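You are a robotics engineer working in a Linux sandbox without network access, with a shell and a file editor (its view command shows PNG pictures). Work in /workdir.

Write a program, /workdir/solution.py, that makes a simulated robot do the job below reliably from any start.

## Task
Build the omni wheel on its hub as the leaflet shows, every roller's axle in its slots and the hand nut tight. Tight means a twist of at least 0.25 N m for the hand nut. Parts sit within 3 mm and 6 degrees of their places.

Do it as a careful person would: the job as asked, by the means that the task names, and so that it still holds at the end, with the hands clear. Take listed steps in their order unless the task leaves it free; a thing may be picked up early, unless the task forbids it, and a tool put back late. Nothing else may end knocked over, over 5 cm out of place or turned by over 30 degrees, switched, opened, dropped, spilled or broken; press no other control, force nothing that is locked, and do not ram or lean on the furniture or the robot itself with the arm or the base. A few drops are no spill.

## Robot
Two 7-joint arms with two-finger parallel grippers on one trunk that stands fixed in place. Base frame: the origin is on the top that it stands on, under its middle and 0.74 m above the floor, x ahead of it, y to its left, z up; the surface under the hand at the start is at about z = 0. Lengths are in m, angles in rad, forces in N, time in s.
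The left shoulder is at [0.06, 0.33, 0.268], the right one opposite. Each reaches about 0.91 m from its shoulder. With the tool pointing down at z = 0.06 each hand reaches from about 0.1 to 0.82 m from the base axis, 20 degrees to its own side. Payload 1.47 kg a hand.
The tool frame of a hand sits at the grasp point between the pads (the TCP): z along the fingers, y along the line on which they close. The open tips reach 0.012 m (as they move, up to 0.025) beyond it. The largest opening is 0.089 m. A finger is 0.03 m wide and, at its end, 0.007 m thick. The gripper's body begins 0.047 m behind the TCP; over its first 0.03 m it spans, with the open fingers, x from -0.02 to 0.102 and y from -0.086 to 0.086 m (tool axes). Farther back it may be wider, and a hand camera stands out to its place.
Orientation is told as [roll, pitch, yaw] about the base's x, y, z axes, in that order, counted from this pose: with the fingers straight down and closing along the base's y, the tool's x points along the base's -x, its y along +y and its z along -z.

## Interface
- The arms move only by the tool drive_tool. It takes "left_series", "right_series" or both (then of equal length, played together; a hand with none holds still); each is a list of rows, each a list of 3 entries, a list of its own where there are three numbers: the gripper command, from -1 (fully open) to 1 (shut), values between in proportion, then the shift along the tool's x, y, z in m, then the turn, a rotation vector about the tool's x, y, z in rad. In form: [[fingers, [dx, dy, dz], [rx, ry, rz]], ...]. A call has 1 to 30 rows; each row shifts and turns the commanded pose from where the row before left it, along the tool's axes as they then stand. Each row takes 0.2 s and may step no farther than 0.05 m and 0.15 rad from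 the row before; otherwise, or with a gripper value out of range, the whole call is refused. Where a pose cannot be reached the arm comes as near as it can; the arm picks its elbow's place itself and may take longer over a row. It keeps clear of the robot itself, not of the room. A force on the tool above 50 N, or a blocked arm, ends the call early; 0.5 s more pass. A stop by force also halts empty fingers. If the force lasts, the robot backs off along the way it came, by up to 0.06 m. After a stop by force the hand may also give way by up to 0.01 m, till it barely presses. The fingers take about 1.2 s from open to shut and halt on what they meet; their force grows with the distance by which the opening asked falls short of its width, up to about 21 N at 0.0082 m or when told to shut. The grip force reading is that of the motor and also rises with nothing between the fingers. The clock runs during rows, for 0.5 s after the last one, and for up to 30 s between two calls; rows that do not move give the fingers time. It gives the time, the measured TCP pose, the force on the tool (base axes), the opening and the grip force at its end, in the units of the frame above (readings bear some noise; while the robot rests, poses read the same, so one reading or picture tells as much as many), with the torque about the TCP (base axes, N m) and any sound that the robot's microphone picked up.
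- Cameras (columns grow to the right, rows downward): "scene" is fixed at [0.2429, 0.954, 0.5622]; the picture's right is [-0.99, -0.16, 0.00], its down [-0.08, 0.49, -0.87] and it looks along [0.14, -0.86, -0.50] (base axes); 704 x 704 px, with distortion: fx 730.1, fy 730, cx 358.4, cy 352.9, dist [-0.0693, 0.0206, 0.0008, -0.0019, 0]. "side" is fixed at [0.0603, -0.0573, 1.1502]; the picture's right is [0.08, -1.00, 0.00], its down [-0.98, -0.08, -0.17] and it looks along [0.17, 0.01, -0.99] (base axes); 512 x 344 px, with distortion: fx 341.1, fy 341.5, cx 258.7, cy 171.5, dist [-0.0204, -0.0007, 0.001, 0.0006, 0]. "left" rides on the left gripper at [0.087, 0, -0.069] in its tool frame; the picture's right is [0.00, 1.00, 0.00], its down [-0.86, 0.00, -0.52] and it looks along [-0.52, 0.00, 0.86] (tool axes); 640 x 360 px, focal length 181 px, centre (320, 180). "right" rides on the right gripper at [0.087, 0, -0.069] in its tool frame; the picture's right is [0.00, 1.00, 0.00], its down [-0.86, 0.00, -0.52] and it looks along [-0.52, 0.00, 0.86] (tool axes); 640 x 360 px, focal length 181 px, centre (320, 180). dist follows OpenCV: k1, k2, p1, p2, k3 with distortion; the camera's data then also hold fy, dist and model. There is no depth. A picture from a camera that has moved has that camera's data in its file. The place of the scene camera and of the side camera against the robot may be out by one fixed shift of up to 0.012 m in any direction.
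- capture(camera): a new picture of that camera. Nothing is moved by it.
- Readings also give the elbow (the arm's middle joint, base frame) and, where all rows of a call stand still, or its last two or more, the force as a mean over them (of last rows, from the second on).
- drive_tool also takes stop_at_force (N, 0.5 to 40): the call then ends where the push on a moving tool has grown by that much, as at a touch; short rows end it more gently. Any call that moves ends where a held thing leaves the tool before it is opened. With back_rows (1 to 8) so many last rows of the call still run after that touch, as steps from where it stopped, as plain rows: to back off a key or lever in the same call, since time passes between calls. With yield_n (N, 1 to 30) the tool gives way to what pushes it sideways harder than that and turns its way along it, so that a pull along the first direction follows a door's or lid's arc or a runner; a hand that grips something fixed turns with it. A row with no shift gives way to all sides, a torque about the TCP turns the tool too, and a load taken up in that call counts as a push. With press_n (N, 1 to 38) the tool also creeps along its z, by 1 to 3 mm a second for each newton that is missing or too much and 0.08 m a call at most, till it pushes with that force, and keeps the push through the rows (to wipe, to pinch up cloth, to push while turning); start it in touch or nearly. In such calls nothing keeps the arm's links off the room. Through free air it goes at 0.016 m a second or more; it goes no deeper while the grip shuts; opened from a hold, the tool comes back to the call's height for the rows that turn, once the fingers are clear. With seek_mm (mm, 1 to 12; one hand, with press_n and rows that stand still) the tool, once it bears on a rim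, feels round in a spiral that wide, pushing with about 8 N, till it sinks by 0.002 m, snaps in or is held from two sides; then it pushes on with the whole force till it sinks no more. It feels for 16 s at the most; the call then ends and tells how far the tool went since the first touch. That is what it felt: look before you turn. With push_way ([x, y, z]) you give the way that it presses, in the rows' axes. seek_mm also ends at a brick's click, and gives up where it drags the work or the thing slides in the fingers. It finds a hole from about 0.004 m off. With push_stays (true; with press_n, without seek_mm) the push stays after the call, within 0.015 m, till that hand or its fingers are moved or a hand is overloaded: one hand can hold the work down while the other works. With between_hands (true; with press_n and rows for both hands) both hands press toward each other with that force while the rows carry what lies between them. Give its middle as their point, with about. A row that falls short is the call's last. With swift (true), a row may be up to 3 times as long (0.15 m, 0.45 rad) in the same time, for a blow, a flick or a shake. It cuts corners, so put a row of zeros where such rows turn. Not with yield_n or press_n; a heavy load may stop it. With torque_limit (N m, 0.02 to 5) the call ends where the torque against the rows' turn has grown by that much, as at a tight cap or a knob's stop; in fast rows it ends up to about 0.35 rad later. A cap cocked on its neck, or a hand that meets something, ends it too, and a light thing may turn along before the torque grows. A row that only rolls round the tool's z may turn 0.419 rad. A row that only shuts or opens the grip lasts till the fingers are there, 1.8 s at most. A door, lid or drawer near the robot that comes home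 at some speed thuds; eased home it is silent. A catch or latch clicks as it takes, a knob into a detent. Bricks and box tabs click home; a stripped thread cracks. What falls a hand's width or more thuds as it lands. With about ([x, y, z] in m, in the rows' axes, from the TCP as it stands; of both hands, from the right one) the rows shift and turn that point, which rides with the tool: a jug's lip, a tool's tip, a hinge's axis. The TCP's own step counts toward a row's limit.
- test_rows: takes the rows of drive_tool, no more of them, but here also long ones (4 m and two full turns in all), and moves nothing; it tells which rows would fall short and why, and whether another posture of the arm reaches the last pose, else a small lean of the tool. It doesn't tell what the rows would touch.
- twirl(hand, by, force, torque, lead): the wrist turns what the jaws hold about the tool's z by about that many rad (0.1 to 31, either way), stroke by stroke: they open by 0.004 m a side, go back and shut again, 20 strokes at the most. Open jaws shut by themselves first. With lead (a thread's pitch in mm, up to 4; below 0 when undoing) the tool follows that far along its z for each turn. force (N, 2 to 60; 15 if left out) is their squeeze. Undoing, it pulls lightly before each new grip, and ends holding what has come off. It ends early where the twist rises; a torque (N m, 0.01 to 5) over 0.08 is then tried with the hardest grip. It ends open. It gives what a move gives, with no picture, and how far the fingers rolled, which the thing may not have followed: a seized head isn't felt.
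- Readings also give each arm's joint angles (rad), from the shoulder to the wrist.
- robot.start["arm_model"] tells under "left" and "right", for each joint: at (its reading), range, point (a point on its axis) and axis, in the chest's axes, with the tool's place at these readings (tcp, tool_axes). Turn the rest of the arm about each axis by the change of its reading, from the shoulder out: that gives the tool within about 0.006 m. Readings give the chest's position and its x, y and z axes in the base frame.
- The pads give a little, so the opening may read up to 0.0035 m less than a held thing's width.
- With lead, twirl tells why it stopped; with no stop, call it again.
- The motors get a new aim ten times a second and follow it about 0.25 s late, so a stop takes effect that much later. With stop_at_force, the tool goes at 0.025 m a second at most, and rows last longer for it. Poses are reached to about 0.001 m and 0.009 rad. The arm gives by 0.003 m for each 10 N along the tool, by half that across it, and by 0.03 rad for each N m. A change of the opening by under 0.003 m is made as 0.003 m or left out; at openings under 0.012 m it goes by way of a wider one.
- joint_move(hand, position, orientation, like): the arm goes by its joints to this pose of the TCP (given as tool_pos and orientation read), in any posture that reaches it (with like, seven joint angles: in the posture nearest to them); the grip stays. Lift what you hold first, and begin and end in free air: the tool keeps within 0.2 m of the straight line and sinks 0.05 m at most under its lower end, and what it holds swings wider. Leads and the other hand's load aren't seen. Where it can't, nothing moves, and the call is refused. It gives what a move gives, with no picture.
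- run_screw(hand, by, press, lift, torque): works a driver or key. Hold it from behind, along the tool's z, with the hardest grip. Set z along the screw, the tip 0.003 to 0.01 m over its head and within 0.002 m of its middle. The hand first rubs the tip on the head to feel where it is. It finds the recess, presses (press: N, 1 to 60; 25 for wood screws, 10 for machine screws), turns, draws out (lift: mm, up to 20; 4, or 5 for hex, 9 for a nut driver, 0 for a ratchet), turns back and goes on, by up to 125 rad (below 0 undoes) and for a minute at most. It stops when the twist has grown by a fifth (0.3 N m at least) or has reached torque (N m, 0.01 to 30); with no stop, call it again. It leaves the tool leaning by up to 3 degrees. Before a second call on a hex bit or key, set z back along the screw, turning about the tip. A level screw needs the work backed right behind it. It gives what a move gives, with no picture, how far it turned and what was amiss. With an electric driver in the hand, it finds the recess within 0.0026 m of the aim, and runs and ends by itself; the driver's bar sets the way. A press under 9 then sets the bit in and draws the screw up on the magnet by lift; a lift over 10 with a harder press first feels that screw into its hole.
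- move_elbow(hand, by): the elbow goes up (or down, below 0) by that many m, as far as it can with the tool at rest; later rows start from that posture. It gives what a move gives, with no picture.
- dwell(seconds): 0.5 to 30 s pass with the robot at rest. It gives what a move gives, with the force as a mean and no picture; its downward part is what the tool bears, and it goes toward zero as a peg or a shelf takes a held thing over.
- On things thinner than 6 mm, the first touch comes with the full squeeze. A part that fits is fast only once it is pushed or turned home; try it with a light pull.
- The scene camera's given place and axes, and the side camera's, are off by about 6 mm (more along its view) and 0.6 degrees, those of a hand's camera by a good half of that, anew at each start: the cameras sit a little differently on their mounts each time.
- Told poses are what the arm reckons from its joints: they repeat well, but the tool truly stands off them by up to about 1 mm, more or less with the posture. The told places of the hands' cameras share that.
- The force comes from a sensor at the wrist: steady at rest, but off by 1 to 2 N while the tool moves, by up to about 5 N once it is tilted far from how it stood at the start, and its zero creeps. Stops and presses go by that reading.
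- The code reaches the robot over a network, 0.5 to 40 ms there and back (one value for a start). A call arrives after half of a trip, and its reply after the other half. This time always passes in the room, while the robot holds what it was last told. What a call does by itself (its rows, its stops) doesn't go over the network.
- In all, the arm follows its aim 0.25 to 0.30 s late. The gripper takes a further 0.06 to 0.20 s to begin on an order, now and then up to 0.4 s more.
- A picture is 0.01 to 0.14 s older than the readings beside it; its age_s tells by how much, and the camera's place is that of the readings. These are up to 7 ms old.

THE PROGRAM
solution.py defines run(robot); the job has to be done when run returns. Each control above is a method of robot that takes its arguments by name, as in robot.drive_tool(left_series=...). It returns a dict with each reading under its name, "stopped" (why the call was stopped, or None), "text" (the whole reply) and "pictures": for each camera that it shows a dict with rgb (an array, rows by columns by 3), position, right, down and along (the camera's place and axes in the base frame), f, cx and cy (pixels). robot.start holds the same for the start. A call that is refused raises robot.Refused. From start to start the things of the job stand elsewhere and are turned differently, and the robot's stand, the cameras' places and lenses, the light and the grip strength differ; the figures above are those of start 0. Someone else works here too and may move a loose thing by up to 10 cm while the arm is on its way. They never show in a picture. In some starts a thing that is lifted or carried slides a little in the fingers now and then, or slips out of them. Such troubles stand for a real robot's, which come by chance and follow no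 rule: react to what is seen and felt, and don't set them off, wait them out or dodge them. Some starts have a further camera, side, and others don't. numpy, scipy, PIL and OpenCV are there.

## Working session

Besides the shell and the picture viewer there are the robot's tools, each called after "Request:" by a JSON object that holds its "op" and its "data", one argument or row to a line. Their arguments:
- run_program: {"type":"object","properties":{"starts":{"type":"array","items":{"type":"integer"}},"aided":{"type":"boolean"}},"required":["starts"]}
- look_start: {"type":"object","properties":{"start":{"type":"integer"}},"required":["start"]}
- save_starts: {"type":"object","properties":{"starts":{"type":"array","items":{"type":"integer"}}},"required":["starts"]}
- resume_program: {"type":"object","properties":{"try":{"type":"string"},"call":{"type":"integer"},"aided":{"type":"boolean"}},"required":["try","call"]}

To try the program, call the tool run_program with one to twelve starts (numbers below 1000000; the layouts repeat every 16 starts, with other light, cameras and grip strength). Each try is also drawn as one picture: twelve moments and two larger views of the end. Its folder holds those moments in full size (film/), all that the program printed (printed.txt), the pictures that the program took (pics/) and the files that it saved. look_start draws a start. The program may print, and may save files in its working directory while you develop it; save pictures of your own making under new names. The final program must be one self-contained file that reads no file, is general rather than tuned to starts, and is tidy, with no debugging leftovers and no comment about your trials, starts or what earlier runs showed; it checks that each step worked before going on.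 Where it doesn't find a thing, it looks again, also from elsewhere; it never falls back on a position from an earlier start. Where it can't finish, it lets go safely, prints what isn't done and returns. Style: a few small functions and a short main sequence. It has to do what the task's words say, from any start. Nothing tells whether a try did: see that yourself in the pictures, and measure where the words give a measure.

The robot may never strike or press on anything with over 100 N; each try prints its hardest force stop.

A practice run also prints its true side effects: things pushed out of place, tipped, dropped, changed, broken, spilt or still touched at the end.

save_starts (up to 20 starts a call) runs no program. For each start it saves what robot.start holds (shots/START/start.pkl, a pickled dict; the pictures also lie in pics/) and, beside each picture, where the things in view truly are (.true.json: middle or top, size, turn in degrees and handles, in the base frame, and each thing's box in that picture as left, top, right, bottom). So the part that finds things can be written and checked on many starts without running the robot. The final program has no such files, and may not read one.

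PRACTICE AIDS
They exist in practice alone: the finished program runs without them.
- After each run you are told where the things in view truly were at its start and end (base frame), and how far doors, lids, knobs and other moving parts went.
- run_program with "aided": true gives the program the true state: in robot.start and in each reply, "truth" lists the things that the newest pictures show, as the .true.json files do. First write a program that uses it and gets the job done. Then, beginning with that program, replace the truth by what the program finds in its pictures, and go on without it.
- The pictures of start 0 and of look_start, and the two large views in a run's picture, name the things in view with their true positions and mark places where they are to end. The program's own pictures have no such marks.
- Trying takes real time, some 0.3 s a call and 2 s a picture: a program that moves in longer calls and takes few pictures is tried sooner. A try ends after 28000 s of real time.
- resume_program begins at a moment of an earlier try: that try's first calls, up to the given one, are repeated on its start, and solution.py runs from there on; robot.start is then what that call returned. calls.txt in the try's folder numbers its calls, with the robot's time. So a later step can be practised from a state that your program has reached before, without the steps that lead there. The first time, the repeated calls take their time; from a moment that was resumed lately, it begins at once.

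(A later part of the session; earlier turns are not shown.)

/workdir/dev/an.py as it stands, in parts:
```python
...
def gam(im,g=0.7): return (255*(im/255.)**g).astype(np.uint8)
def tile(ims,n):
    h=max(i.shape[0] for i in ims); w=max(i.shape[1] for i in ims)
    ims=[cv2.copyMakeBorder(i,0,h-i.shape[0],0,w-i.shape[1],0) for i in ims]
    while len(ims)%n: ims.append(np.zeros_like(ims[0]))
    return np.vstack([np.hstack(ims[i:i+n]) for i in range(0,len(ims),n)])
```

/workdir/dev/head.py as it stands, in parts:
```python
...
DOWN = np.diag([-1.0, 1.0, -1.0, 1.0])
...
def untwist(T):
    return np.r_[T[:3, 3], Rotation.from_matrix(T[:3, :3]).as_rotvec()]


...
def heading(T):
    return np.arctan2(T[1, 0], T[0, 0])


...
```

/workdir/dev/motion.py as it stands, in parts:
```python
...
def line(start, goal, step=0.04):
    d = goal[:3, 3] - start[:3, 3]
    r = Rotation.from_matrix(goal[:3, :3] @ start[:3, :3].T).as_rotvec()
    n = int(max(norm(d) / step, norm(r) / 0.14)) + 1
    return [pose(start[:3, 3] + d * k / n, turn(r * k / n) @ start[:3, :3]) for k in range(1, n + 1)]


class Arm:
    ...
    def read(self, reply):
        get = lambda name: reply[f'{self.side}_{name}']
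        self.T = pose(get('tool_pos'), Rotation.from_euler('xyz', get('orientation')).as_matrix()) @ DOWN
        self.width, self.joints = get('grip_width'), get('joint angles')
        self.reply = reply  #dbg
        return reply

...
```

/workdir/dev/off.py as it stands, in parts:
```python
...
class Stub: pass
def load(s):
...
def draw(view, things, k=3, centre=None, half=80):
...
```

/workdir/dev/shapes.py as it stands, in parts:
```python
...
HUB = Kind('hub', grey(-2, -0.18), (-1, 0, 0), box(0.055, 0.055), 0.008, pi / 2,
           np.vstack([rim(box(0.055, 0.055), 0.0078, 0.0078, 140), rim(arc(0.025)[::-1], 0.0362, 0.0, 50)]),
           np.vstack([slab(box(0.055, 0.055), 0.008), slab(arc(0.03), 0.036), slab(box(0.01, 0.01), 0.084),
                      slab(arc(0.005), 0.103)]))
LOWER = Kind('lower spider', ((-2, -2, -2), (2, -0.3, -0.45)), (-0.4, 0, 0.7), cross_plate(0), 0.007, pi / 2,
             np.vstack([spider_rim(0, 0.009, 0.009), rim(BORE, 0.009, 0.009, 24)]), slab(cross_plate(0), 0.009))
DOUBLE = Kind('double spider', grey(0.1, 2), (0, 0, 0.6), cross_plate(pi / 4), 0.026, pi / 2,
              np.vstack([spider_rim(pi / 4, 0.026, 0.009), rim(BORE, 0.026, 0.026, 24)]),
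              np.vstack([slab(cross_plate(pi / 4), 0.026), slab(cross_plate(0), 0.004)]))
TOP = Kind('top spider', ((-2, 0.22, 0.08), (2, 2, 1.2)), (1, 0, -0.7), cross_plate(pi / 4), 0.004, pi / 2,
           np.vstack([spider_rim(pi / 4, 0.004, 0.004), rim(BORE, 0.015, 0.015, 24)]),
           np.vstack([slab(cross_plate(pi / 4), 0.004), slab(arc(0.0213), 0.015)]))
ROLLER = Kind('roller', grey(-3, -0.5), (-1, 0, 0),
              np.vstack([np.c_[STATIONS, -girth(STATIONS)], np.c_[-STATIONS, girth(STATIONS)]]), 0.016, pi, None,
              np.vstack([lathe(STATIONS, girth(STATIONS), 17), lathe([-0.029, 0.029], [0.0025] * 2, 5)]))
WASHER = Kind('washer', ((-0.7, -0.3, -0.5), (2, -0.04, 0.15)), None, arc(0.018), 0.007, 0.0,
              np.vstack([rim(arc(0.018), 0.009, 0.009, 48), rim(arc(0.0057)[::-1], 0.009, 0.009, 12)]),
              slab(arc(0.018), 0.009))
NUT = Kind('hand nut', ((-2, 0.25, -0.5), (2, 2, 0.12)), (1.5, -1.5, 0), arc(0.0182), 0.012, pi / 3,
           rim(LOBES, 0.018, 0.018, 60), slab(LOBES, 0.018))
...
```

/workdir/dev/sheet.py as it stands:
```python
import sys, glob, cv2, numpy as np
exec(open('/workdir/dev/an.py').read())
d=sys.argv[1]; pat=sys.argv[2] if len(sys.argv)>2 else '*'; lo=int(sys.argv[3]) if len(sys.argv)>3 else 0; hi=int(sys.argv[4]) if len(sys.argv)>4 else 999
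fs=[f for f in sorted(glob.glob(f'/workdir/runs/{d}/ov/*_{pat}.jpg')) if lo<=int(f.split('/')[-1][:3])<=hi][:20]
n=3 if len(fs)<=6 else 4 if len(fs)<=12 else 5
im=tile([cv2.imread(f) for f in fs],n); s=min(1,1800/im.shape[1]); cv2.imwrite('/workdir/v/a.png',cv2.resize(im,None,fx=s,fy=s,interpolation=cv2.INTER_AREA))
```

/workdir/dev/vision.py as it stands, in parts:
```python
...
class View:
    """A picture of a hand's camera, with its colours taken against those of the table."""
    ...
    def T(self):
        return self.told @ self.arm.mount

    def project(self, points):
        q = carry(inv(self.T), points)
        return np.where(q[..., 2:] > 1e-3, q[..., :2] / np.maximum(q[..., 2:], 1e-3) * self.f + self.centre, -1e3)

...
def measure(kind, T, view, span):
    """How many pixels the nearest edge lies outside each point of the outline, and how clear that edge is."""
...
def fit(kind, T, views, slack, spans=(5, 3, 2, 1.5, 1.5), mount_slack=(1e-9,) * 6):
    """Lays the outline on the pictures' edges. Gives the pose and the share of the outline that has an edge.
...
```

```bash
cd /workdir; cut -c1-250 runs/011_start0/printed.txt | grep -v "^test.*every row" | head -90; python dev/sheet.py 011_start0 '*' 1 20
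```

```text
calib left (295.0 -0.1 -0.0 y0) [  0.93   4.52  -0.47  -1.12 -11.91  -4.94] 0.8434
calib right (295.2 0.2 0.0 y-0) [ 0.68  1.23  3.61 -3.82 -5.52 -3.63] 0.8212
find leaflet [(0.77, '(594.0 80.0 0.0 y-0)')]
find rack [(0.75, '(365.1 -236.1 -0.6 y-0)'), (0.21, '(327.5 -198.6 0.2 y90)')]
find ball [(0.65, '(270.0 304.0 0.0 y0)')]
find lower spider [(0.6, '(248.5 155.9 -0.8 y50)'), (0.11, '(232.0 186.4 -1.6 y4)')]
find double spider [(0.62, '(493.8 187.0 -0.6 y77)'), (0.08, '(491.0 220.7 -0.6 y28)')]
find top spider [(0.81, '(447.8 426.2 0.8 y21)'), (0.07, '(424.9 451.1 1.0 y63)')]
find roller [(0.84, '(485.0 -55.5 14.6 y169)'), (0.76, '(496.6 -131.5 14.6 y14)'), (0.76, '(157.2 -87.9 15.6 y42)'), (0.7, '(368.1 -371.7 15.0 y98)'), (0.68, '(267.7 -105.2 14.5 y14)'), (0.66, '(220.8 12.2 14.4 y78)'), (0.63, '(560.3 -302.0 14.6 y11)
find hand nut [(0.46, '(574.4 -225.4 -1.2 y9)')]
find washer [(0.68, '(443.1 36.2 -1.3 y0)'), (0.11, '(585.1 668.7 0.2 y2)')]
plan lower spider left 0.0 (248.5 155.9 -0.8 y50) [ 0.    0.   -0.02  0.    0.    0.  ] 0.058 0.072 seat (295.0 -0.1 36.2 y0) [ 0.26 -0.75  0.02  1.62 -0.01  0.    0.  ] [ 0.41 -0.95  0.06  0.96 -0.    0.    0.  ]
find lower spider [(0.88, '(248.5 154.3 -3.4 y52)'), (0.07, '(230.2 182.4 0.1 y6)')]
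again (248.5 154.3 -3.4 y52) [-1.23 -1.04 -2.55 -5.53 -9.01 27.46]
find lower spider [(0.7, '(248.7 155.3 0.4 y51)'), (0.06, '(260.1 186.0 1.0 y7)')]
again (248.7 155.3 0.4 y51) [ 0.95  0.47  3.78  3.29 -1.28 -6.69]
settle 0 [ 0.31 -0.1   0.34]
grasp 0.058 0.058 (249.0 155.3 23.2 y-129) [ 0.45 -0.02 -0.26]
in hand [  1.18   1.22  -0.43   3.35 -15.75  10.89] 0.79 0.058
in hand [  0.86   0.87  -0.05  -9.93 -11.23   7.77] 0.74 0.058
settle 3 [-0.03  0.19 -0.33]
stopped stopped in row 11 (left hand): the force on the tool changed by as much as was asked; the commanded pose now lies on the row's line, as far along as the tool got (294.4 -1.0 104.9 y180) [0.3, 0.3, -0.6] 0.058
seated 45.8668 [-0.33  0.69 45.87] [0.3, 0.3, -0.6]
check lower spider [  0.63   0.5   -1.73 -52.16 -21.13 -27.73] [ 0.63  0.5  -1.73] 0.7689
plan roller left 0.6 (496.6 -131.5 14.6 y14) [ 0.    0.   -0.02  0.    0.    0.  ] 0.029 0.043 seat (294.4 -46.3 43.4 y-1) [ 0.64 -0.81  0.03  1.06 -0.01  0.02  0.  ] [ 0.45 -1.02  0.06  1.01  0.4  -0.03  0.  ]
find roller [(1.0, '(494.0 -132.6 20.3 y14)'), (0.12, '(488.2 -67.9 16.6 y69)')]
again (494.0 -132.6 20.3 y14) [ -2.87  -0.43   5.66  -0.03 -17.98  -3.5 ]
find roller [(0.67, '(493.4 -131.6 16.7 y14)'), (0.1, '(473.7 -62.2 9.7 y91)')]
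again (493.4 -131.6 16.7 y14) [-0.28  1.15 -3.6  -0.08 48.85  3.16]
settle 4 [0.1  0.35 0.14]
grasp 0.029 0.0288 (494.5 -131.5 36.5 y-166) [ 0.17 -0.21  0.5 ]
in hand [-0.05  0.57  0.24  0.    2.   -0.39] 1.0 0.0288
in hand [-0.02  0.93 -0.16  0.01  4.82 -5.22] 0.7 0.0288
spider [-0.68  0.99  1.18 15.34  1.12 -4.45] 0.4835
settle 7 [ 0.11 -0.07  0.17]
stopped stopped in row 8 (left hand): the force on the tool changed by as much as was asked; the commanded pose now lies on the row's line, as far along as the tool got (292.2 -54.7 64.5 y179) [0.0, -0.1, 0.7] 0.0288
seated 2.7656 [-0.89 -1.17  2.77] [0.0, -0.1, 0.7]
check roller [ -0.55   1.51   2.12  -3.94  82.37 -94.46] [-0.59  0.55  2.53] 0.3365
plan roller left 0.7 (267.7 -105.2 14.5 y14) [ 0.    0.   -0.02  0.    0.    0.  ] 0.029 0.043 seat (341.9 0.4 43.1 y88) [ 0.48 -1.13  0.03  1.37  0.01 -0.01  0.  ] [ 0.44 -0.85  0.06  2.38 -0.02  0.43  0.  ]
find roller [(0.99, '(266.2 -105.3 19.7 y14)')]
again (266.2 -105.3 19.7 y14) [-1.43  0.38  5.19 -0.37 70.31 10.52]
find roller [(0.8, '(266.0 -104.6 16.6 y15)'), (0.02, '(178.4 -84.7 14.3 y-162)')]
again (266.0 -104.6 16.6 y15) [ 0.19  0.69 -3.09  0.   -1.2   4.78]
settle 4 [ 0.13  0.22 -0.59]
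grasp 0.029 0.0288 (266.8 -104.6 35.5 y-165) [-0.31 -0.09 -0.33]
in hand [ -0.75   1.08   0.04  -0.09 -16.35  -6.38] 1.0 0.0288
in hand [ -0.79   0.79  -0.1   -0.02 -11.64  -4.89] 0.77 0.0288
spider [-0.44 -0.42 -0.37  6.8   8.68 36.52] 0.5395
settle 2 [ 0.02 -0.1  -0.02]
stopped stopped in row 8 (left hand): the force on the tool changed by as much as was asked; the commanded pose now lies on the row's line, as far along as the tool got (350.2 1.6 63.5 y-90) [1.5, -2.0, 0.3] 0.0288
seated 4.077 [ 0.72 -0.3   4.08] [1.5, -2.0, 0.3]
check roller [  -1.58    2.4     4.81   -7.32  117.61 -120.38] [-0.12 -1.41  5.42] 0.4345
plan roller left 0.7 (485.0 -55.5 14.6 y169) [ 0.    0.   -0.02  0.    0.    0.  ] 0.029 0.043 seat (247.3 0.7 41.2 y91) [ 0.57 -0.74  0.03  3.69 -0.   -0.02  0.  ] [ 0.37 -1.07  0.06  2.66 -0.02 -0.46  0.  ]
find roller [(0.86, '(483.7 -55.2 19.7 y170)')]
again (483.7 -55.2 19.7 y170) [  1.29  -0.11   5.09   0.25 -58.12   8.68]
find roller [(0.8, '(483.7 -55.7 16.5 y170)')]
again (483.7 -55.7 16.5 y170) [-0.26  0.51 -3.24 -0.06 79.9   1.39]
settle 2 [-0.25  0.35 -0.31]
grasp 0.029 0.0288 (482.5 -55.0 35.9 y-11) [-0.41  0.57  0.16]
in hand [-0.59 -0.2   0.09  0.   -9.19 -1.15] 1.0 0.0288
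in hand [  0.13   0.22   0.25   0.03 -13.64  -1.34] 0.61 0.0288
spider [-0.15  1.51 -1.08  1.94 -2.06 -1.2 ] 0.4737
settle 7 [-0.3  -0.52  0.79]
stopped stopped in row 7 (left hand): the force on the tool changed by as much as was asked; the commanded pose now lies on the row's line, as far along as the tool got (238.5 2.4 63.6 y-90) [-1.1, -1.9, 1.3] 0.0288
seated 5.8874 [-0.2  -0.82  5.89] [-1.1, -1.9, 1.3]
check roller [ -0.25  -2.73   4.33   7.61  26.25 120.08] [ 0.51 -0.1   5.1 ] 0.4209
plan roller left 0.7 (157.2 -87.9 15.6 y42) [ 0.    0.   -0.02  0.    0.    0.  ] 0.029 0.043 seat (293.9 49.7 39.2 y-179) [ 0.43 -1.34  0.03  2.07  0.02 -0.02  0.  ] [ 0.36 -0.86  0.06  4.01 -0.48 -0.02  0.  ]
find roller [(0.97, '(155.6 -87.6 19.6 y43)'), (0.16, '(243.8 -37.4 15.8 y115)')]
again (155.6 -87.6 19.6 y43) [-0.85  1.32  3.99 -0.72 67.6  21.31]
find roller [(0.76, '(155.2 -86.8 17.8 y43)'), (0.19, '(237.9 -36.9 23.8 y120)')]
again (155.2 -86.8 17.8 y43) [ 0.3   0.79 -1.75 -0.   34.43  0.25]
settle 1 [ 0.06  0.47 -0.35]
grasp 0.029 0.0288 (156.9 -85.5 36.2 y-137) [ 0.58  0.34 -0.84]
in hand [ 0.2   0.44  0.1   0.01 -2.51  4.12] 1.0 0.0288
in hand [-0.66  0.25 -1.12 -0.08 20.41 -4.3 ] 0.66 0.0288
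spider [ -0.86  -3.26  -0.28   5.56   1.05 -23.09] 0.4879
settle 7 [-0.17 -0.16 -0.56]
stopped stopped in row 4 (left hand): the force on the tool changed by as much as was asked; the commanded pose now lies on the row's line, as far along as the tool got (293.6 55.2 70.0 y-0) [0.5, 0.7, 0.3] 0.0288
seated 14.5359 [ 0.73  0.04 14.54] [0.5, 0.7, 0.3]
check roller [  0.2    4.35   8.87  -1.26  60.79 -31.78] [-0.32  0.17  9.88] 0.5332
plan double spider left 0.0 (493.8 187.0 -0.6 y77) [ 0.    0.   -0.04  0.    0.   -0.79] 0.058 0.072 seat (295.0 -0.1 45.2 y0) [ 0.46 -0.32  0.03  2.46  0.    0.01 -0.  ] [ 0.41 -0.95  0.08  1.74 -0.    0.    0.  ]
find double spider [(0.72, '(492.5 186.6 -1.0 y78)'), (0.07, '(482.7 217.8 0.9 y40)')]
again (492.5 186.6 -1.0 y78) [ -0.67   1.2   -0.45 -15.64   2.02   7.87]
find double spider [(0.45, '(492.5 186.7 0.2 y78)'), (0.05, '(468.6 208.5 1.1 y26)')]
again (492.5 186.7 0.2 y78) [ 0.09 -0.    1.27 -7.89  5.36 -0.75]
settle 4 [-0.18  0.23 -0.28]
grasp 0.058 0.058 (491.7 186.8 35.2 y-57) [-0.31 -0.22 -0.59]
in hand [ 0.02  1.69 -0.74  8.63 -7.62 -5.82] 0.63 0.058
in hand [-0.17  1.96 -4.68  3.95 -1.82 -5.91] 0.76 0.058
settle 3 [0.1  0.08 0.64]
```

View /workdir/v/a.png

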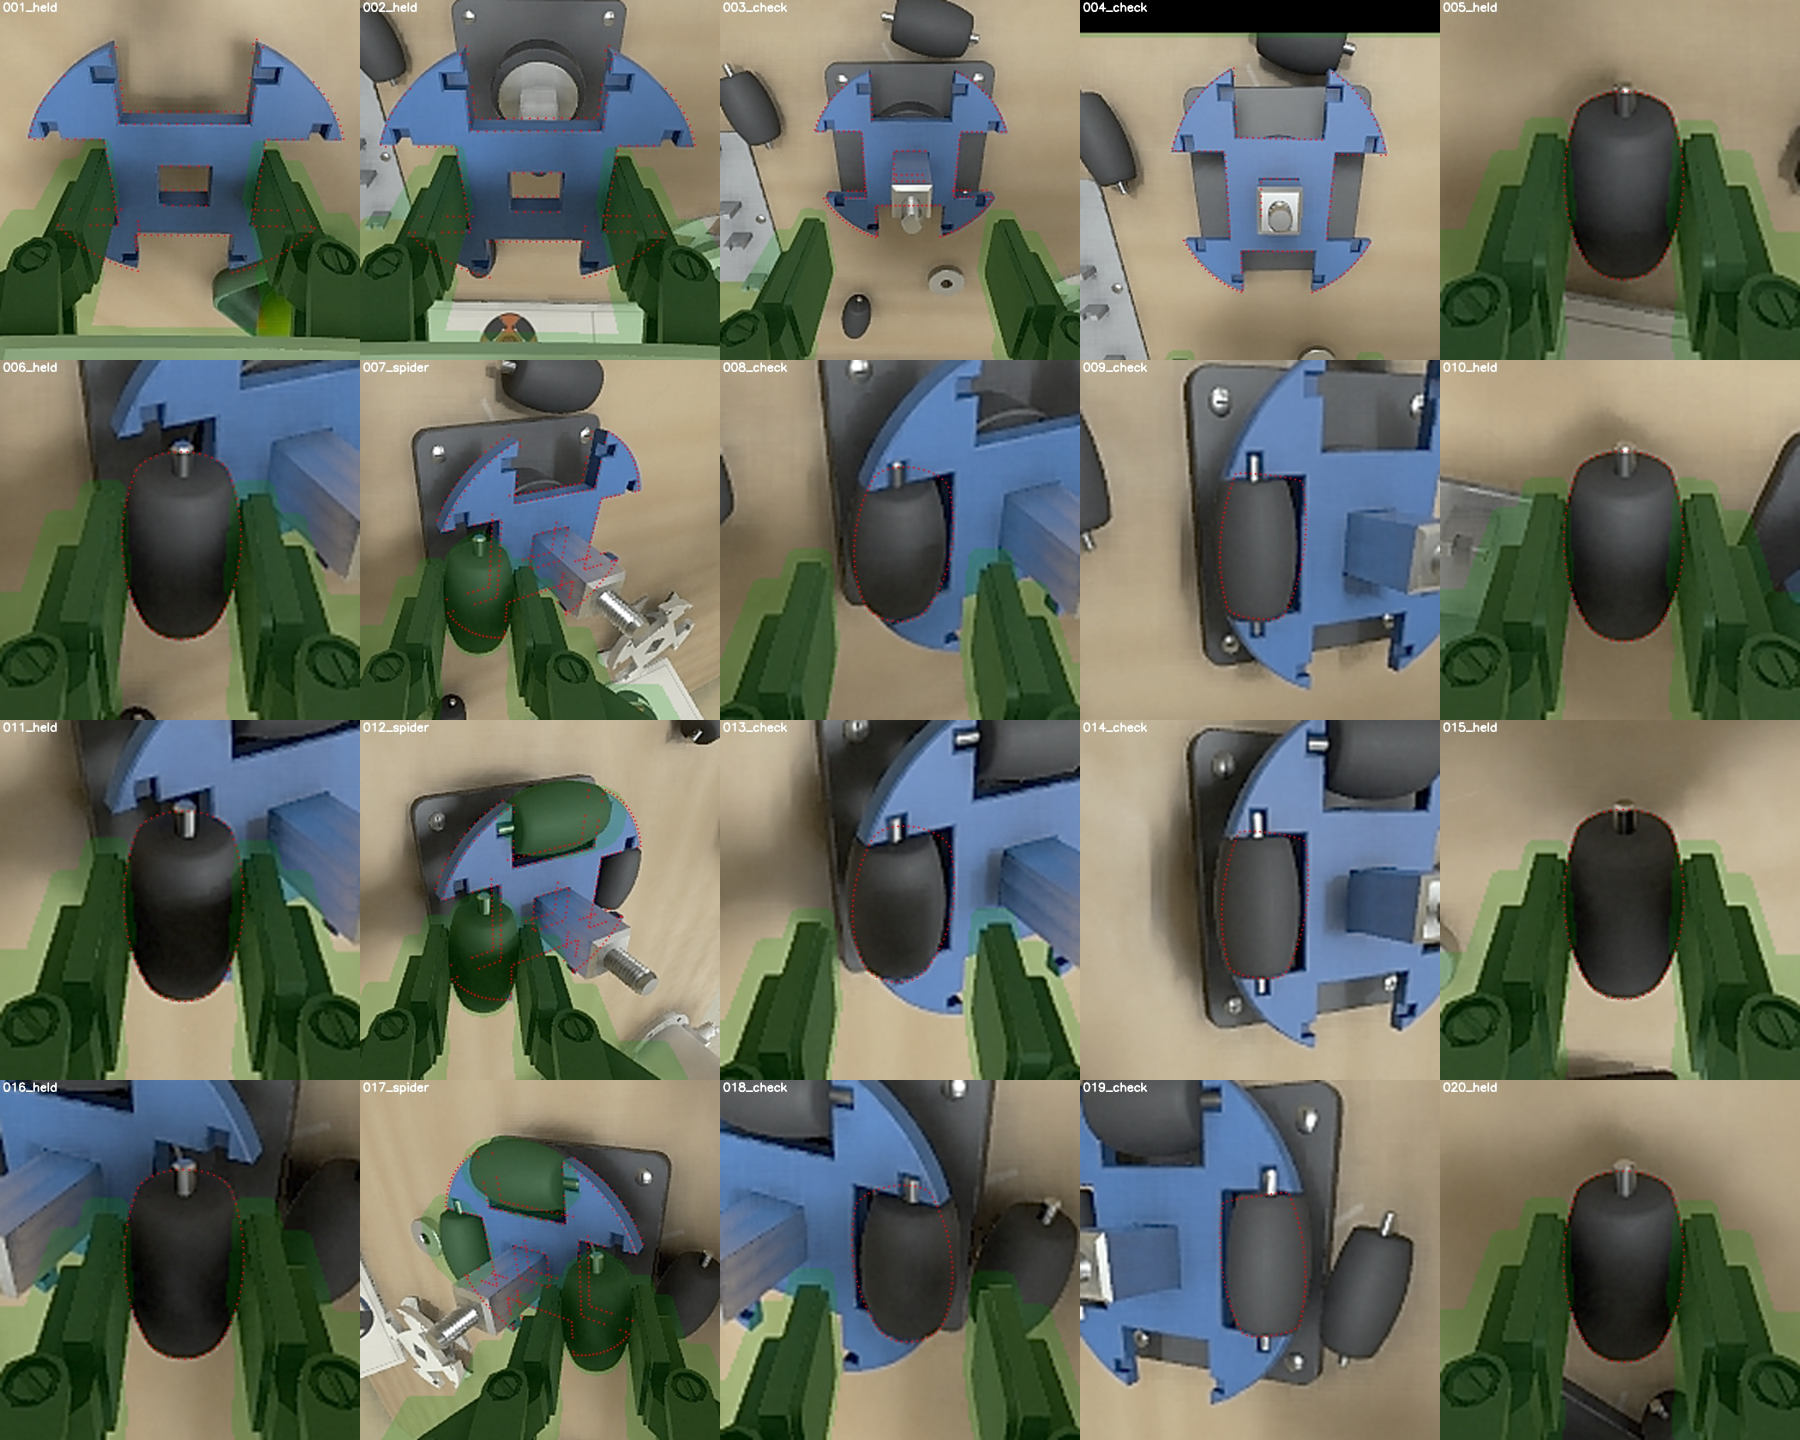

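```bash
cd /workdir; cat >> dev/off.py <<'E'
KINDS={k.name:k for k in (HUB,LOWER,DOUBLE,TOP,ROLLER,WASHER,NUT)}
def ov(run,n):
    d=pickle.load(open(glob.glob(f'/workdir/runs/{run}/ov/{n:03d}_*.pkl')[0],'rb'))
    a=Stub(); a.mount=d['mount']; a.T=d['tool']; a.width=d['width']; t=d['told']
    v=View(dict(rgb=d['rgb'],position=t[:3,3],right=t[:3,0],down=t[:3,1],along=t[:3,2],f=d['f'],cx=d['centre'][0]+.5,cy=d['centre'][1]+.5),a)
    return v,[(KINDS[k],T) for k,T in d['things']]
def note(*a): pass
def mm(T): return '(%.1f %.1f %.1f y%.0f)' % (*(T[:3, 3] * 1000), np.degrees(heading(T)))
E
cat > /tmp/a.py <<'E'
exec(open('dev/off.py').read())
ims=[]
for n in (1,4):
    v,th=ov('011_start0',n); ims.append(draw(v,th,k=6 if n==1 else 9,half=108 if n==1 else 72))
cv2.imwrite('v/a.png',tile([ims[0][:1000],ims[1]],1))
E
python /tmp/a.py; cat runs/011_start0/pics/*_left.json | head -40
```

```text
{"position": [0.4407, 0.0816, 0.4322], "right": [-0.0062, 1.0, -0.0039], "down": [0.8561, 0.0074, 0.5168], "along": [0.5168, -0.0002, -0.8561], "f": 180.6, "cx": 320.0, "cy": 180.0, "age_s": 0.046}{"position": [0.3871, 0.0999, 0.3084], "right": [0.0046, -1.0, -0.0036], "down": [-0.8566, -0.0057, 0.5159], "along": [-0.5159, 0.0007, -0.8567], "f": 180.6, "cx": 320.0, "cy": 180.0, "age_s": 0.024}{"position": [0.3671, -0.0088, 0.2185], "right": [-0.0826, -0.9966, 0.0013], "down": [-0.8546, 0.0714, 0.5143], "along": [-0.5127, 0.0414, -0.8576], "f": 180.6, "cx": 320.0, "cy": 180.0, "age_s": 0.026}{"position": [0.3188, 0.0604, 0.2587], "right": [0.9668, -0.2555, 0.0023], "down": [-0.2201, -0.8282, 0.5155], "along": [-0.1299, -0.4989, -0.8569], "f": 180.6, "cx": 320.0, "cy": 180.0, "age_s": 0.038}{"position": [0.2934, -0.0703, 0.2587], "right": [-0.9932, 0.1169, -0.0019], "down": [0.0993, 0.8516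, 0.5147], "along": [0.0618, 0.511, -0.8574], "f": 180.6, "cx": 320.0, "cy": 180.0, "age_s": 0.05}{"position": [0.2349, -0.0007, 0.2192], "right": [0.0469, 0.9989, 0.0024], "down": [0.8561, -0.0414, 0.5151], "along": [0.5146, -0.0221, -0.8571], "f": 180.6, "cx": 320.0, "cy": 180.0, "age_s": 0.051}{"position": [0.2745, 0.0557, 0.3089], "right": [-0.5106, -0.8598, -0.0014], "down": [-0.7376, 0.4373, 0.5144], "along": [-0.4417, 0.2638, -0.8576], "f": 180.6, "cx": 320.0, "cy": 180.0, "age_s": 0.05}{"position": [0.537, 0.1002, 0.309], "right": [0.002, -1.0, 0.0002], "down": [-0.8571, -0.0017, 0.5153], "along": [-0.5153, -0.0011, -0.8571], "f": 180.6, "cx": 320.0, "cy": 180.0, "age_s": 0.04}{"position": [0.5361, 0.4506, 0.3091], "right": [0.0019, -1.0, -0.0005], "down": [-0.858, -0.0018, 0.5136], "along": [-0.5136, -0.0006, -0.858], "f": 180.6, "cx": 320.0, "cy": 180.0, "age_s": 0.028}{"position": [0.2977, 0.5581, 0.3091], "right": [0.4419, -0.897, -0.0005], "down": [-0.7681, -0.3787, 0.5163], "along": [-0.4633, -0.2278, -0.8564], "f": 180.6, "cx": 320.0, "cy": 180.0, "age_s": 0.041}{"position": [0.2327, 0.1369, 0.229], "right": [-0.7698, 0.6384, -0.0025], "down": [0.5466, 0.6611, 0.514], "along": [0.3298, 0.3943, -0.8578], "f": 180.6, "cx": 320.0, "cy": 180.0, "age_s": 0.027}{"position": [0.1948, 0.0867, 0.1288], "right": [-0.7878, 0.6158, -0.0068], "down": [0.5227, 0.6745, 0.5213], "along": [0.3256, 0.4071, -0.8534], "f": 180.6, "cx": 320.0, "cy": 180.0, "age_s": 0.05}{"position": [0.1941, 0.0882, 0.1225], "right": [-0.7823, 0.6229, -0.0057], "down": [0.5295, 0.6697, 0.5206], "along": [0.3282, 0.4043, -0.8538], "f": 180.6, "cx": 320.0, "cy": 180.0, "age_s": 0.026}{"position": [0.2085, -0.0013, 0.2003], "right": [-0.0094, 1.0, -0.0036], "down": [0.8543, 0.0098, 0.5198], "along":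 [0.5198, 0.0019, -0.8543], "f": 180.6, "cx": 320.0, "cy": 180.0, "age_s": 0.049}{"position": [0.2083, -0.0013, 0.2053], "right": [0.0002, 1.0, 0.0056], "down": [0.8598, -0.0031, 0.5106], "along": [0.5106, 0.0046, -0.8598], "f": 180.6, "cx": 320.0, "cy": 180.0, "age_s": 0.025}{"position": [0.2688, -0.0018, 0.2201], "right": [0.0011, 1.0, 0.0072], "down": [0.861, -0.0046, 0.5087], "along": [0.5086, 0.0056, -0.861], "f": 180.6, "cx": 320.0, "cy": 180.0, "age_s": 0.043}{"position": [0.4755, -0.1361, 0.2296], "right": [-0.2502, 0.9682, -0.0031], "down": [0.8375, 0.2181, 0.501], "along": [0.4858, 0.1227, -0.8655], "f": 180.6, "cx": 320.0, "cy": 180.0, "age_s": 0.036}{"position": [0.4104, -0.1524, 0.1489], "right": [-0.2445, 0.9696, -0.004], "down": [0.8298, 0.2114, 0.5164], "along": [0.5016, 0.1229, -0.8563], "f": 180.6, "cx": 320.0, "cy": 180.0, "age_s": 0.048}{"position": [0.4131, -0.151, 0.1395], "right": [-0.2433, 0.97, 0.0007], "down": [0.8528, 0.2136, 0.4765], "along": [0.4621, 0.1165, -0.8792], "f": 180.6, "cx": 320.0, "cy": 180.0, "age_s": 0.049}{"position": [0.2051, -0.0806, 0.1439], "right": [0.0043, 0.9181, 0.3964], "down": [0.8401, -0.2183, 0.4966], "along": [0.5425, 0.3308, -0.7722], "f": 180.6, "cx": 320.0, "cy": 180.0, "age_s": 0.037}{"position": [0.2031, -0.0918, 0.1537], "right": [0.0055, 0.9147, 0.404], "down": [0.8414, -0.2225, 0.4924], "along": [0.5404, 0.3372, -0.7709], "f": 180.6, "cx": 320.0, "cy": 180.0, "age_s": 0.043}{"position": [0.2622, -0.1192, 0.2126], "right": [0.0073, 0.9129, 0.4081], "down": [0.8414, -0.2261, 0.4908], "along": [0.5403, 0.3399, -0.7698], "f": 180.6, "cx": 320.0, "cy": 180.0, "age_s": 0.027}{"position": [0.2397, -0.1134, 0.2285], "right": [-0.2348, 0.9719, 0.0156], "down": [0.8248, 0.1907, 0.5323], "along": [0.5144, 0.1378, -0.8464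], "f": 180.6, "cx": 320.0, "cy": 180.0, "age_s": 0.025}{"position": [0.1894, -0.1256, 0.1526], "right": [-0.2479, 0.9687, 0.0159], "down": [0.8561, 0.2113, 0.4717], "along": [0.4535, 0.1306, -0.8816], "f": 180.6, "cx": 320.0, "cy": 180.0, "age_s": 0.045}{"position": [0.1867, -0.1263, 0.1394], "right": [-0.2565, 0.9664, 0.0147], "down": [0.8538, 0.2194, 0.472], "along": [0.453, 0.1336, -0.8815], "f": 180.6, "cx": 320.0, "cy": 180.0, "age_s": 0.037}{"position": [0.3758, -0.085, 0.1453], "right": [-0.9055, 0.0445, 0.422], "down": [0.2484, 0.862, 0.4419], "along": [-0.344, 0.505, -0.7916], "f": 180.6, "cx": 320.0, "cy": 180.0, "age_s": 0.031}{"position": [0.3916, -0.0814, 0.156], "right": [-0.9039, 0.0112, 0.4278], "down": [0.2194, 0.8703, 0.441], "along": [-0.3673, 0.4926, -0.789], "f": 180.6, "cx": 320.0, "cy": 180.0, "age_s": 0.043}{"position": [0.4208, -0.0197, 0.2135], "right": [-0.9035, 0.0112, 0.4284], "down": [0.2192, 0.871, 0.4396], "along": [-0.3684, 0.4911, -0.7895], "f": 180.6, "cx": 320.0, "cy": 180.0, "age_s": 0.05}{"position": [0.5067, -0.0611, 0.2287], "right": [-0.187, -0.9823, -0.0101], "down": [-0.8485, 0.1562, 0.5056], "along": [-0.4951, 0.1031, -0.8627], "f": 180.6, "cx": 320.0, "cy": 180.0, "age_s": 0.032}{"position": [0.573, -0.0724, 0.1441], "right": [-0.1797, -0.9836, -0.0109], "down": [-0.8216, 0.144, 0.5517], "along": [-0.5411, 0.1081, -0.834], "f": 180.6, "cx": 320.0, "cy": 180.0, "age_s": 0.051}{"position": [0.5654, -0.0712, 0.1388], "right": [-0.1792, -0.9838, -0.0121], "down": [-0.8631, 0.1513, 0.4817], "along": [-0.4721, 0.0968, -0.8763], "f": 180.6, "cx": 320.0, "cy": 180.0, "age_s": 0.029}{"position": [0.2074, -0.0839, 0.1429], "right": [-0.8904, -0.0179, -0.4548], "down": [-0.246, 0.8596, 0.4479], "along": [0.3829, 0.5106, -0.7698], "f": 180.6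, "cx": 320.0, "cy": 180.0, "age_s": 0.045}{"position": [0.1945, -0.0817, 0.1533], "right": [-0.8906, -0.0193, -0.4544], "down": [-0.2454, 0.8617, 0.4443], "along": [0.383, 0.5071, -0.7721], "f": 180.6, "cx": 320.0, "cy": 180.0, "age_s": 0.025}{"position": [0.1633, -0.0214, 0.2113], "right": [-0.889, -0.0144, -0.4577], "down": [-0.245, 0.8594, 0.4488], "along": [0.3869, 0.5111, -0.7675], "f": 180.6, "cx": 320.0, "cy": 180.0, "age_s": 0.042}{"position": [0.1344, -0.1087, 0.2277], "right": [-0.6715, 0.741, 0.0026], "down": [0.6241, 0.5637, 0.541], "along": [0.3994, 0.3649, -0.841], "f": 180.6, "cx": 320.0, "cy": 180.0, "age_s": 0.023}{"position": [0.0968, -0.1422, 0.1506], "right": [-0.6851, 0.7284, 0.0042], "down": [0.6387, 0.5979, 0.4844], "along": [0.3504, 0.3345, -0.8749], "f": 180.6, "cx": 320.0, "cy": 180.0, "age_s": 0.029}{"position": [0.0972, -0.1409, 0.1423], "right": [-0.6847, 0.7288, 0.0008], "down": [0.6504, 0.6106, 0.4518], "along": [0.3288, 0.3099, -0.8921], "f": 180.6, "cx": 320.0, "cy": 180.0, "age_s": 0.029}{"position": [0.3784, 0.0926, 0.1387], "right": [0.0075, -0.8878, 0.4602], "down": [-0.8655, 0.2247, 0.4478], "along": [-0.5009, -0.4017, -0.7667], "f": 180.6, "cx": 320.0, "cy": 180.0, "age_s": 0.039}{"position": [0.3784, 0.1004, 0.1601], "right": [-0.0081, -0.8919, 0.4523], "down": [-0.861, 0.2362, 0.4504], "along": [-0.5084, -0.3858, -0.7698], "f": 180.6, "cx": 320.0, "cy": 180.0, "age_s": 0.04}{"position": [0.3181, 0.1278, 0.2127], "right": [-0.0092, -0.891, 0.454], "down": [-0.8598, 0.2388, 0.4514], "along": [-0.5106, -0.3862, -0.7682], "f": 180.6, "cx": 320.0, "cy": 180.0, "age_s": 0.024}{"position": [0.5104, 0.1643, 0.2289], "right": [-0.8428, -0.5382, 0.0102], "down": [-0.4549, 0.7223, 0.5209], "along": [-0.2877, 0.4344, -0.8535], "f": 180.6, "cx":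 320.0, "cy": 180.0, "age_s": 0.026}{"position": [0.5384, 0.1138, 0.144], "right": [-0.8407, -0.5416, -0.0039], "down": [-0.4674, 0.722, 0.5101], "along": [-0.2735, 0.4306, -0.8601], "f": 180.6, "cx": 320.0, "cy": 180.0, "age_s": 0.032}{"position": [0.5375, 0.1153, 0.1366], "right": [-0.8416, -0.5401, -0.001], "down": [-0.4676, 0.7276, 0.5021], "along": [-0.2704, 0.4229, -0.8649], "f": 180.6, "cx": 320.0, "cy": 180.0, "age_s": 0.027}{"position": [0.2328, -0.0598, 0.2132], "right": [-0.7058, 0.7084, 0.007], "down": [0.6111, 0.6038, 0.5118], "along": [0.3582, 0.3655, -0.8592], "f": 180.6, "cx": 320.0, "cy": 180.0, "age_s": 0.048}{"position": [0.234, -0.0624, 0.2216], "right": [-0.7135, 0.7007, -0.0001], "down": [0.6021, 0.6132, 0.5113], "along": [0.3584, 0.3647, -0.8593], "f": 180.6, "cx": 320.0, "cy": 180.0, "age_s": 0.049}{"position": [0.2765, -0.0197, 0.2209], "right": [-0.7139, 0.7003, 0.0014], "down": [0.6027, 0.6134, 0.5104], "along": [0.3566, 0.3652, -0.8599], "f": 180.6, "cx": 320.0, "cy": 180.0, "age_s": 0.033}
```

View /workdir/v/a.png

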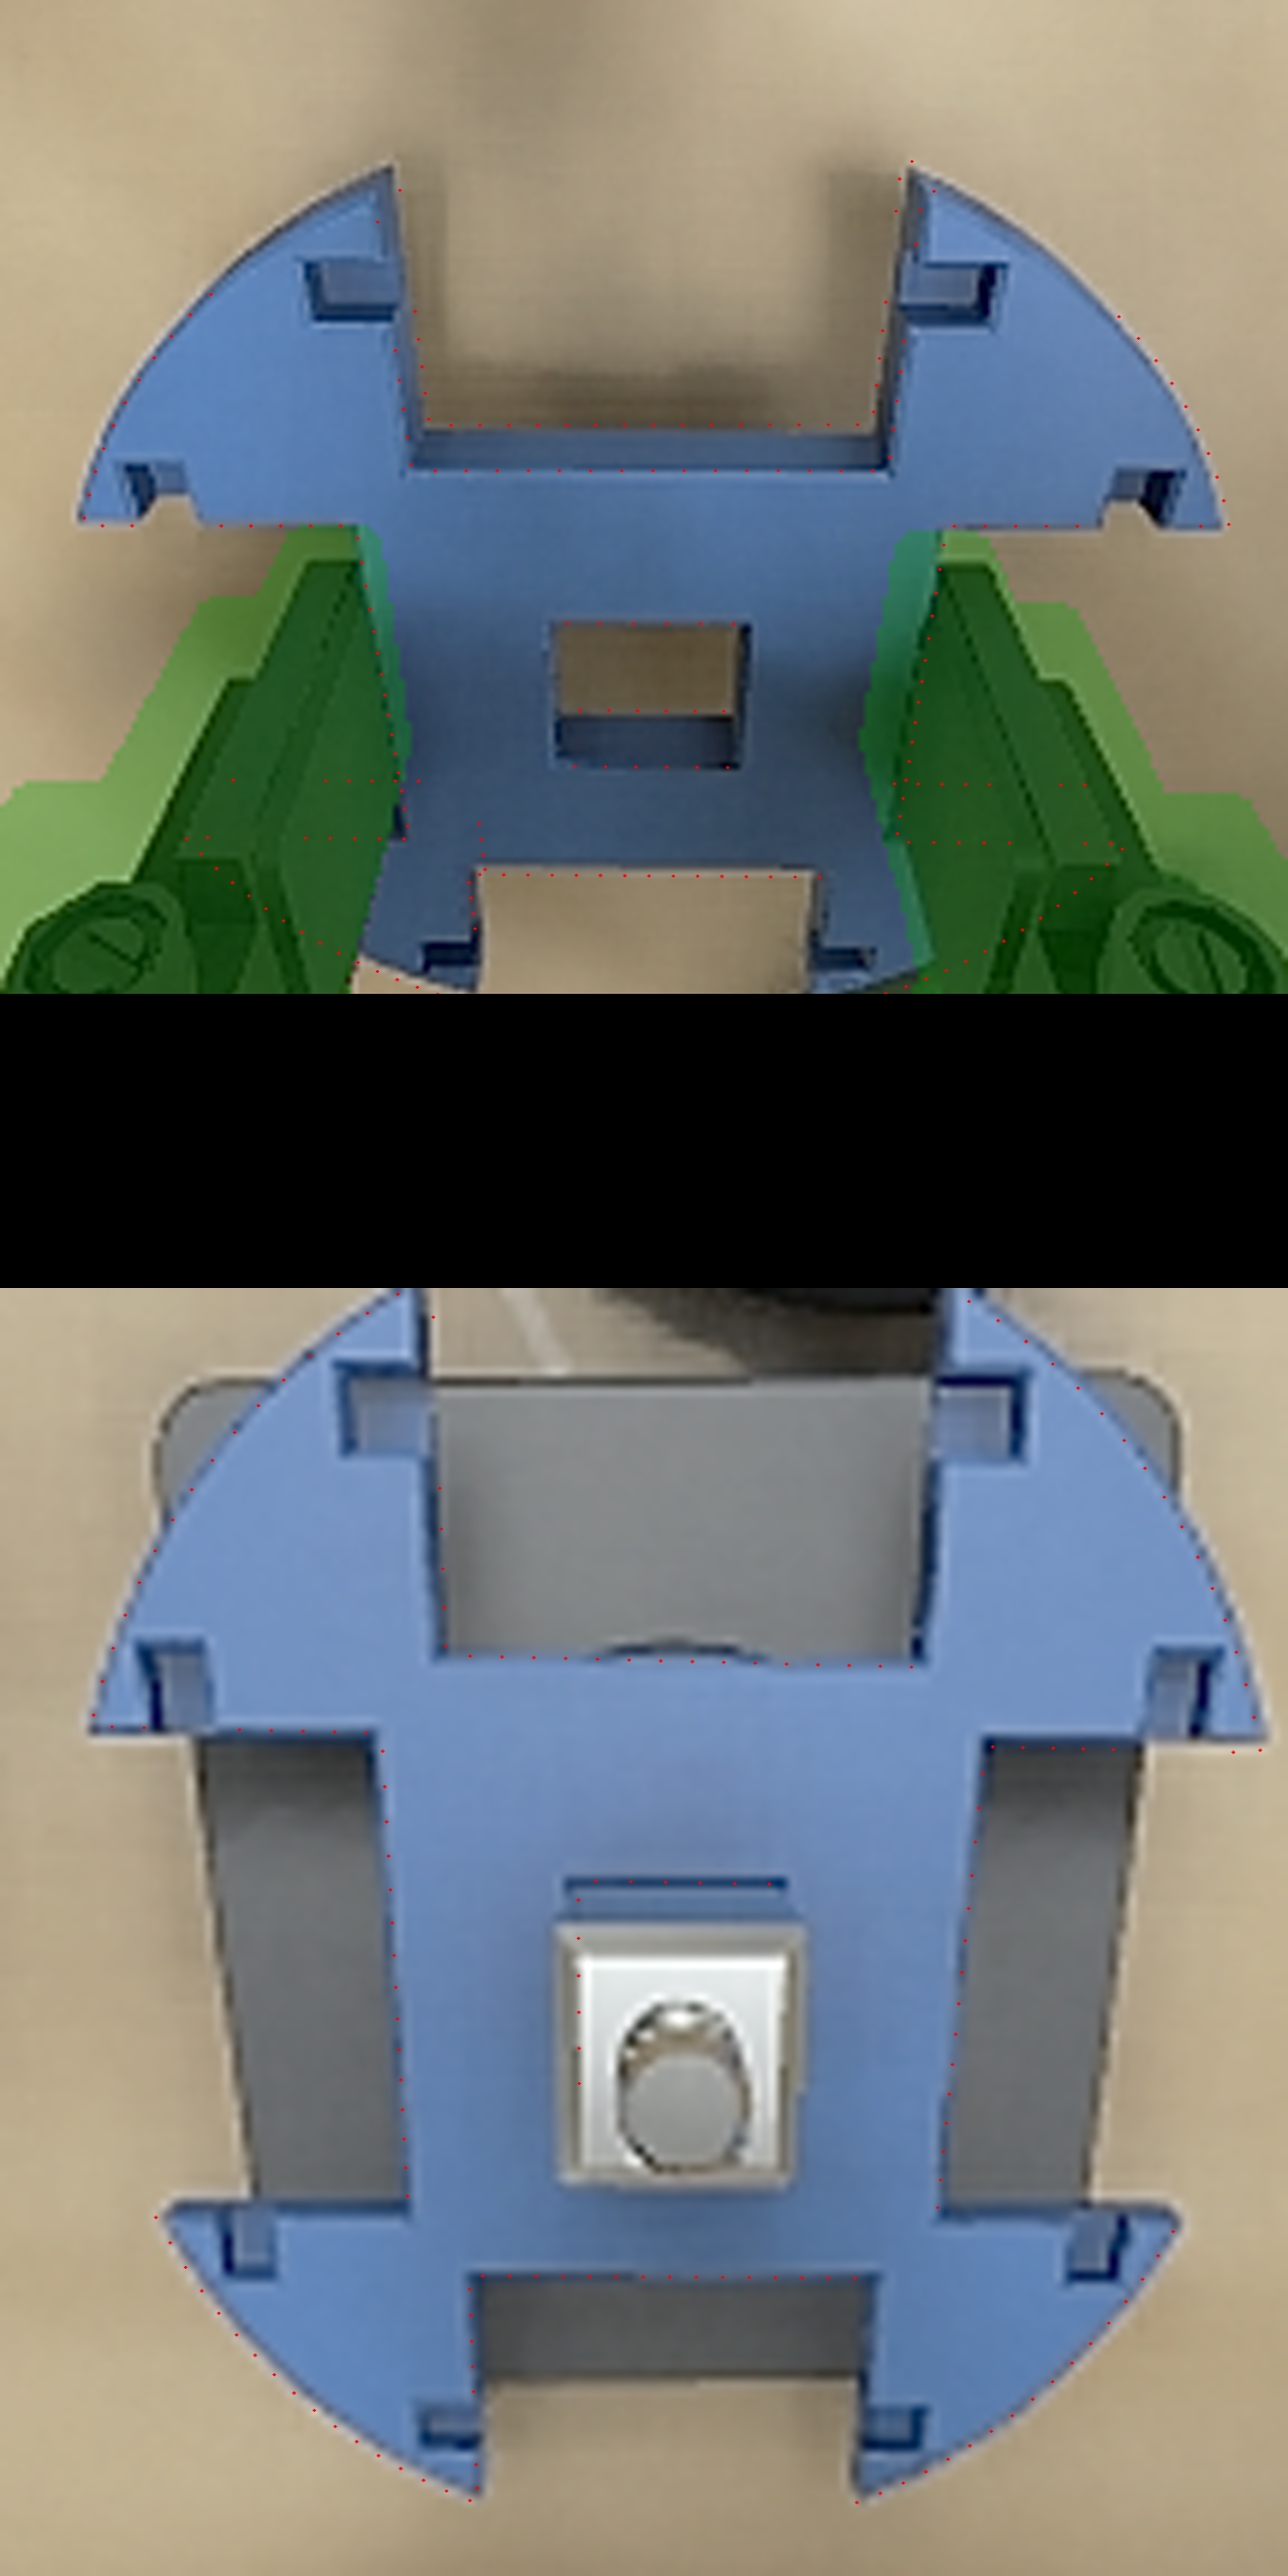

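```bash
cd /workdir; cat >> dev/off.py <<'E'
def draw2(view, kind, T, k=5, half=108, span=2, gray=False):
    im=gam(view.raw[...,::-1]).copy()
    if gray: im=np.repeat(np.clip((view.rgb@kind.tint)*150+100,0,255).astype(np.uint8)[...,None],3,2)
    P,n,off,cl=measure(kind,T,view,span); uv=view.project(P)
    m=np.clip(((uv.min(0)+uv.max(0))/2).astype(int),0,[640,360])
    im=cv2.copyMakeBorder(im,400,400,400,400,0)[m[1]+400-half:m[1]+400+half,m[0]+400-half:m[0]+400+half]
    im=cv2.resize(im,None,fx=k,fy=k,interpolation=cv2.INTER_CUBIC)
    f=lambda q:tuple((((q-m+half+.5)*k-.5)*16).astype(int))
    for q,nn,o,c in zip(uv,n,off,cl):
        col=(0,0,255) if c>.5 else (255,0,255) if c>0 else (0,0,0)
        cv2.circle(im,f(q),24,col,-1,cv2.LINE_AA,4)
        if c>0: cv2.line(im,f(q),f(q+nn*o*4),(0,255,255),1,cv2.LINE_AA,4)
    return im
E
cat > /tmp/a.py <<'E'
exec(open('dev/off.py').read())
ims=[]
v,th=ov('011_start0',1); kd,T=th[0]
ims+= [draw2(v,kd,T,k=4,gray=True)]
for tint in [(-1,0,1),(0,0,1),(-.4,0,.7)]:
    kd.tint=tint
    T2,sh=fit(kd,T,[v],(.003,)*3+(.05,)*3,(3,2,2,1.5,1.5,1.5)); print(tint,sh,untwist(inv(T)@T2)*1000, untwist(inv(v.tool)@T2@inv(DOWN))*1000)
    ims+= [draw2(v,kd,T2,k=4,gray=True)]
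cv2.imwrite('v/a.png',tile(ims,2))
E
python /tmp/a.py
```

```text
(-1, 0, 1) 0.7681183660471881 [ 0.02 -0.22 -0.24 -0.88  6.31 -3.88] [-0.85  1.49 23.46 -3.81 -8.23 -7.6 ]
(0, 0, 1) 0.7680145950467737 [ 0.02  0.13  0.11 -0.82 -3.88  3.99] [ -0.84   1.83  23.11  -3.87 -18.44 -15.44]
(-0.4, 0, 0.7) 0.7772844745416075 [ 0.03  0.   -0.03  0.21 -0.36  0.23] [ -0.85   1.71  23.25  -4.91 -14.9  -11.69]
```

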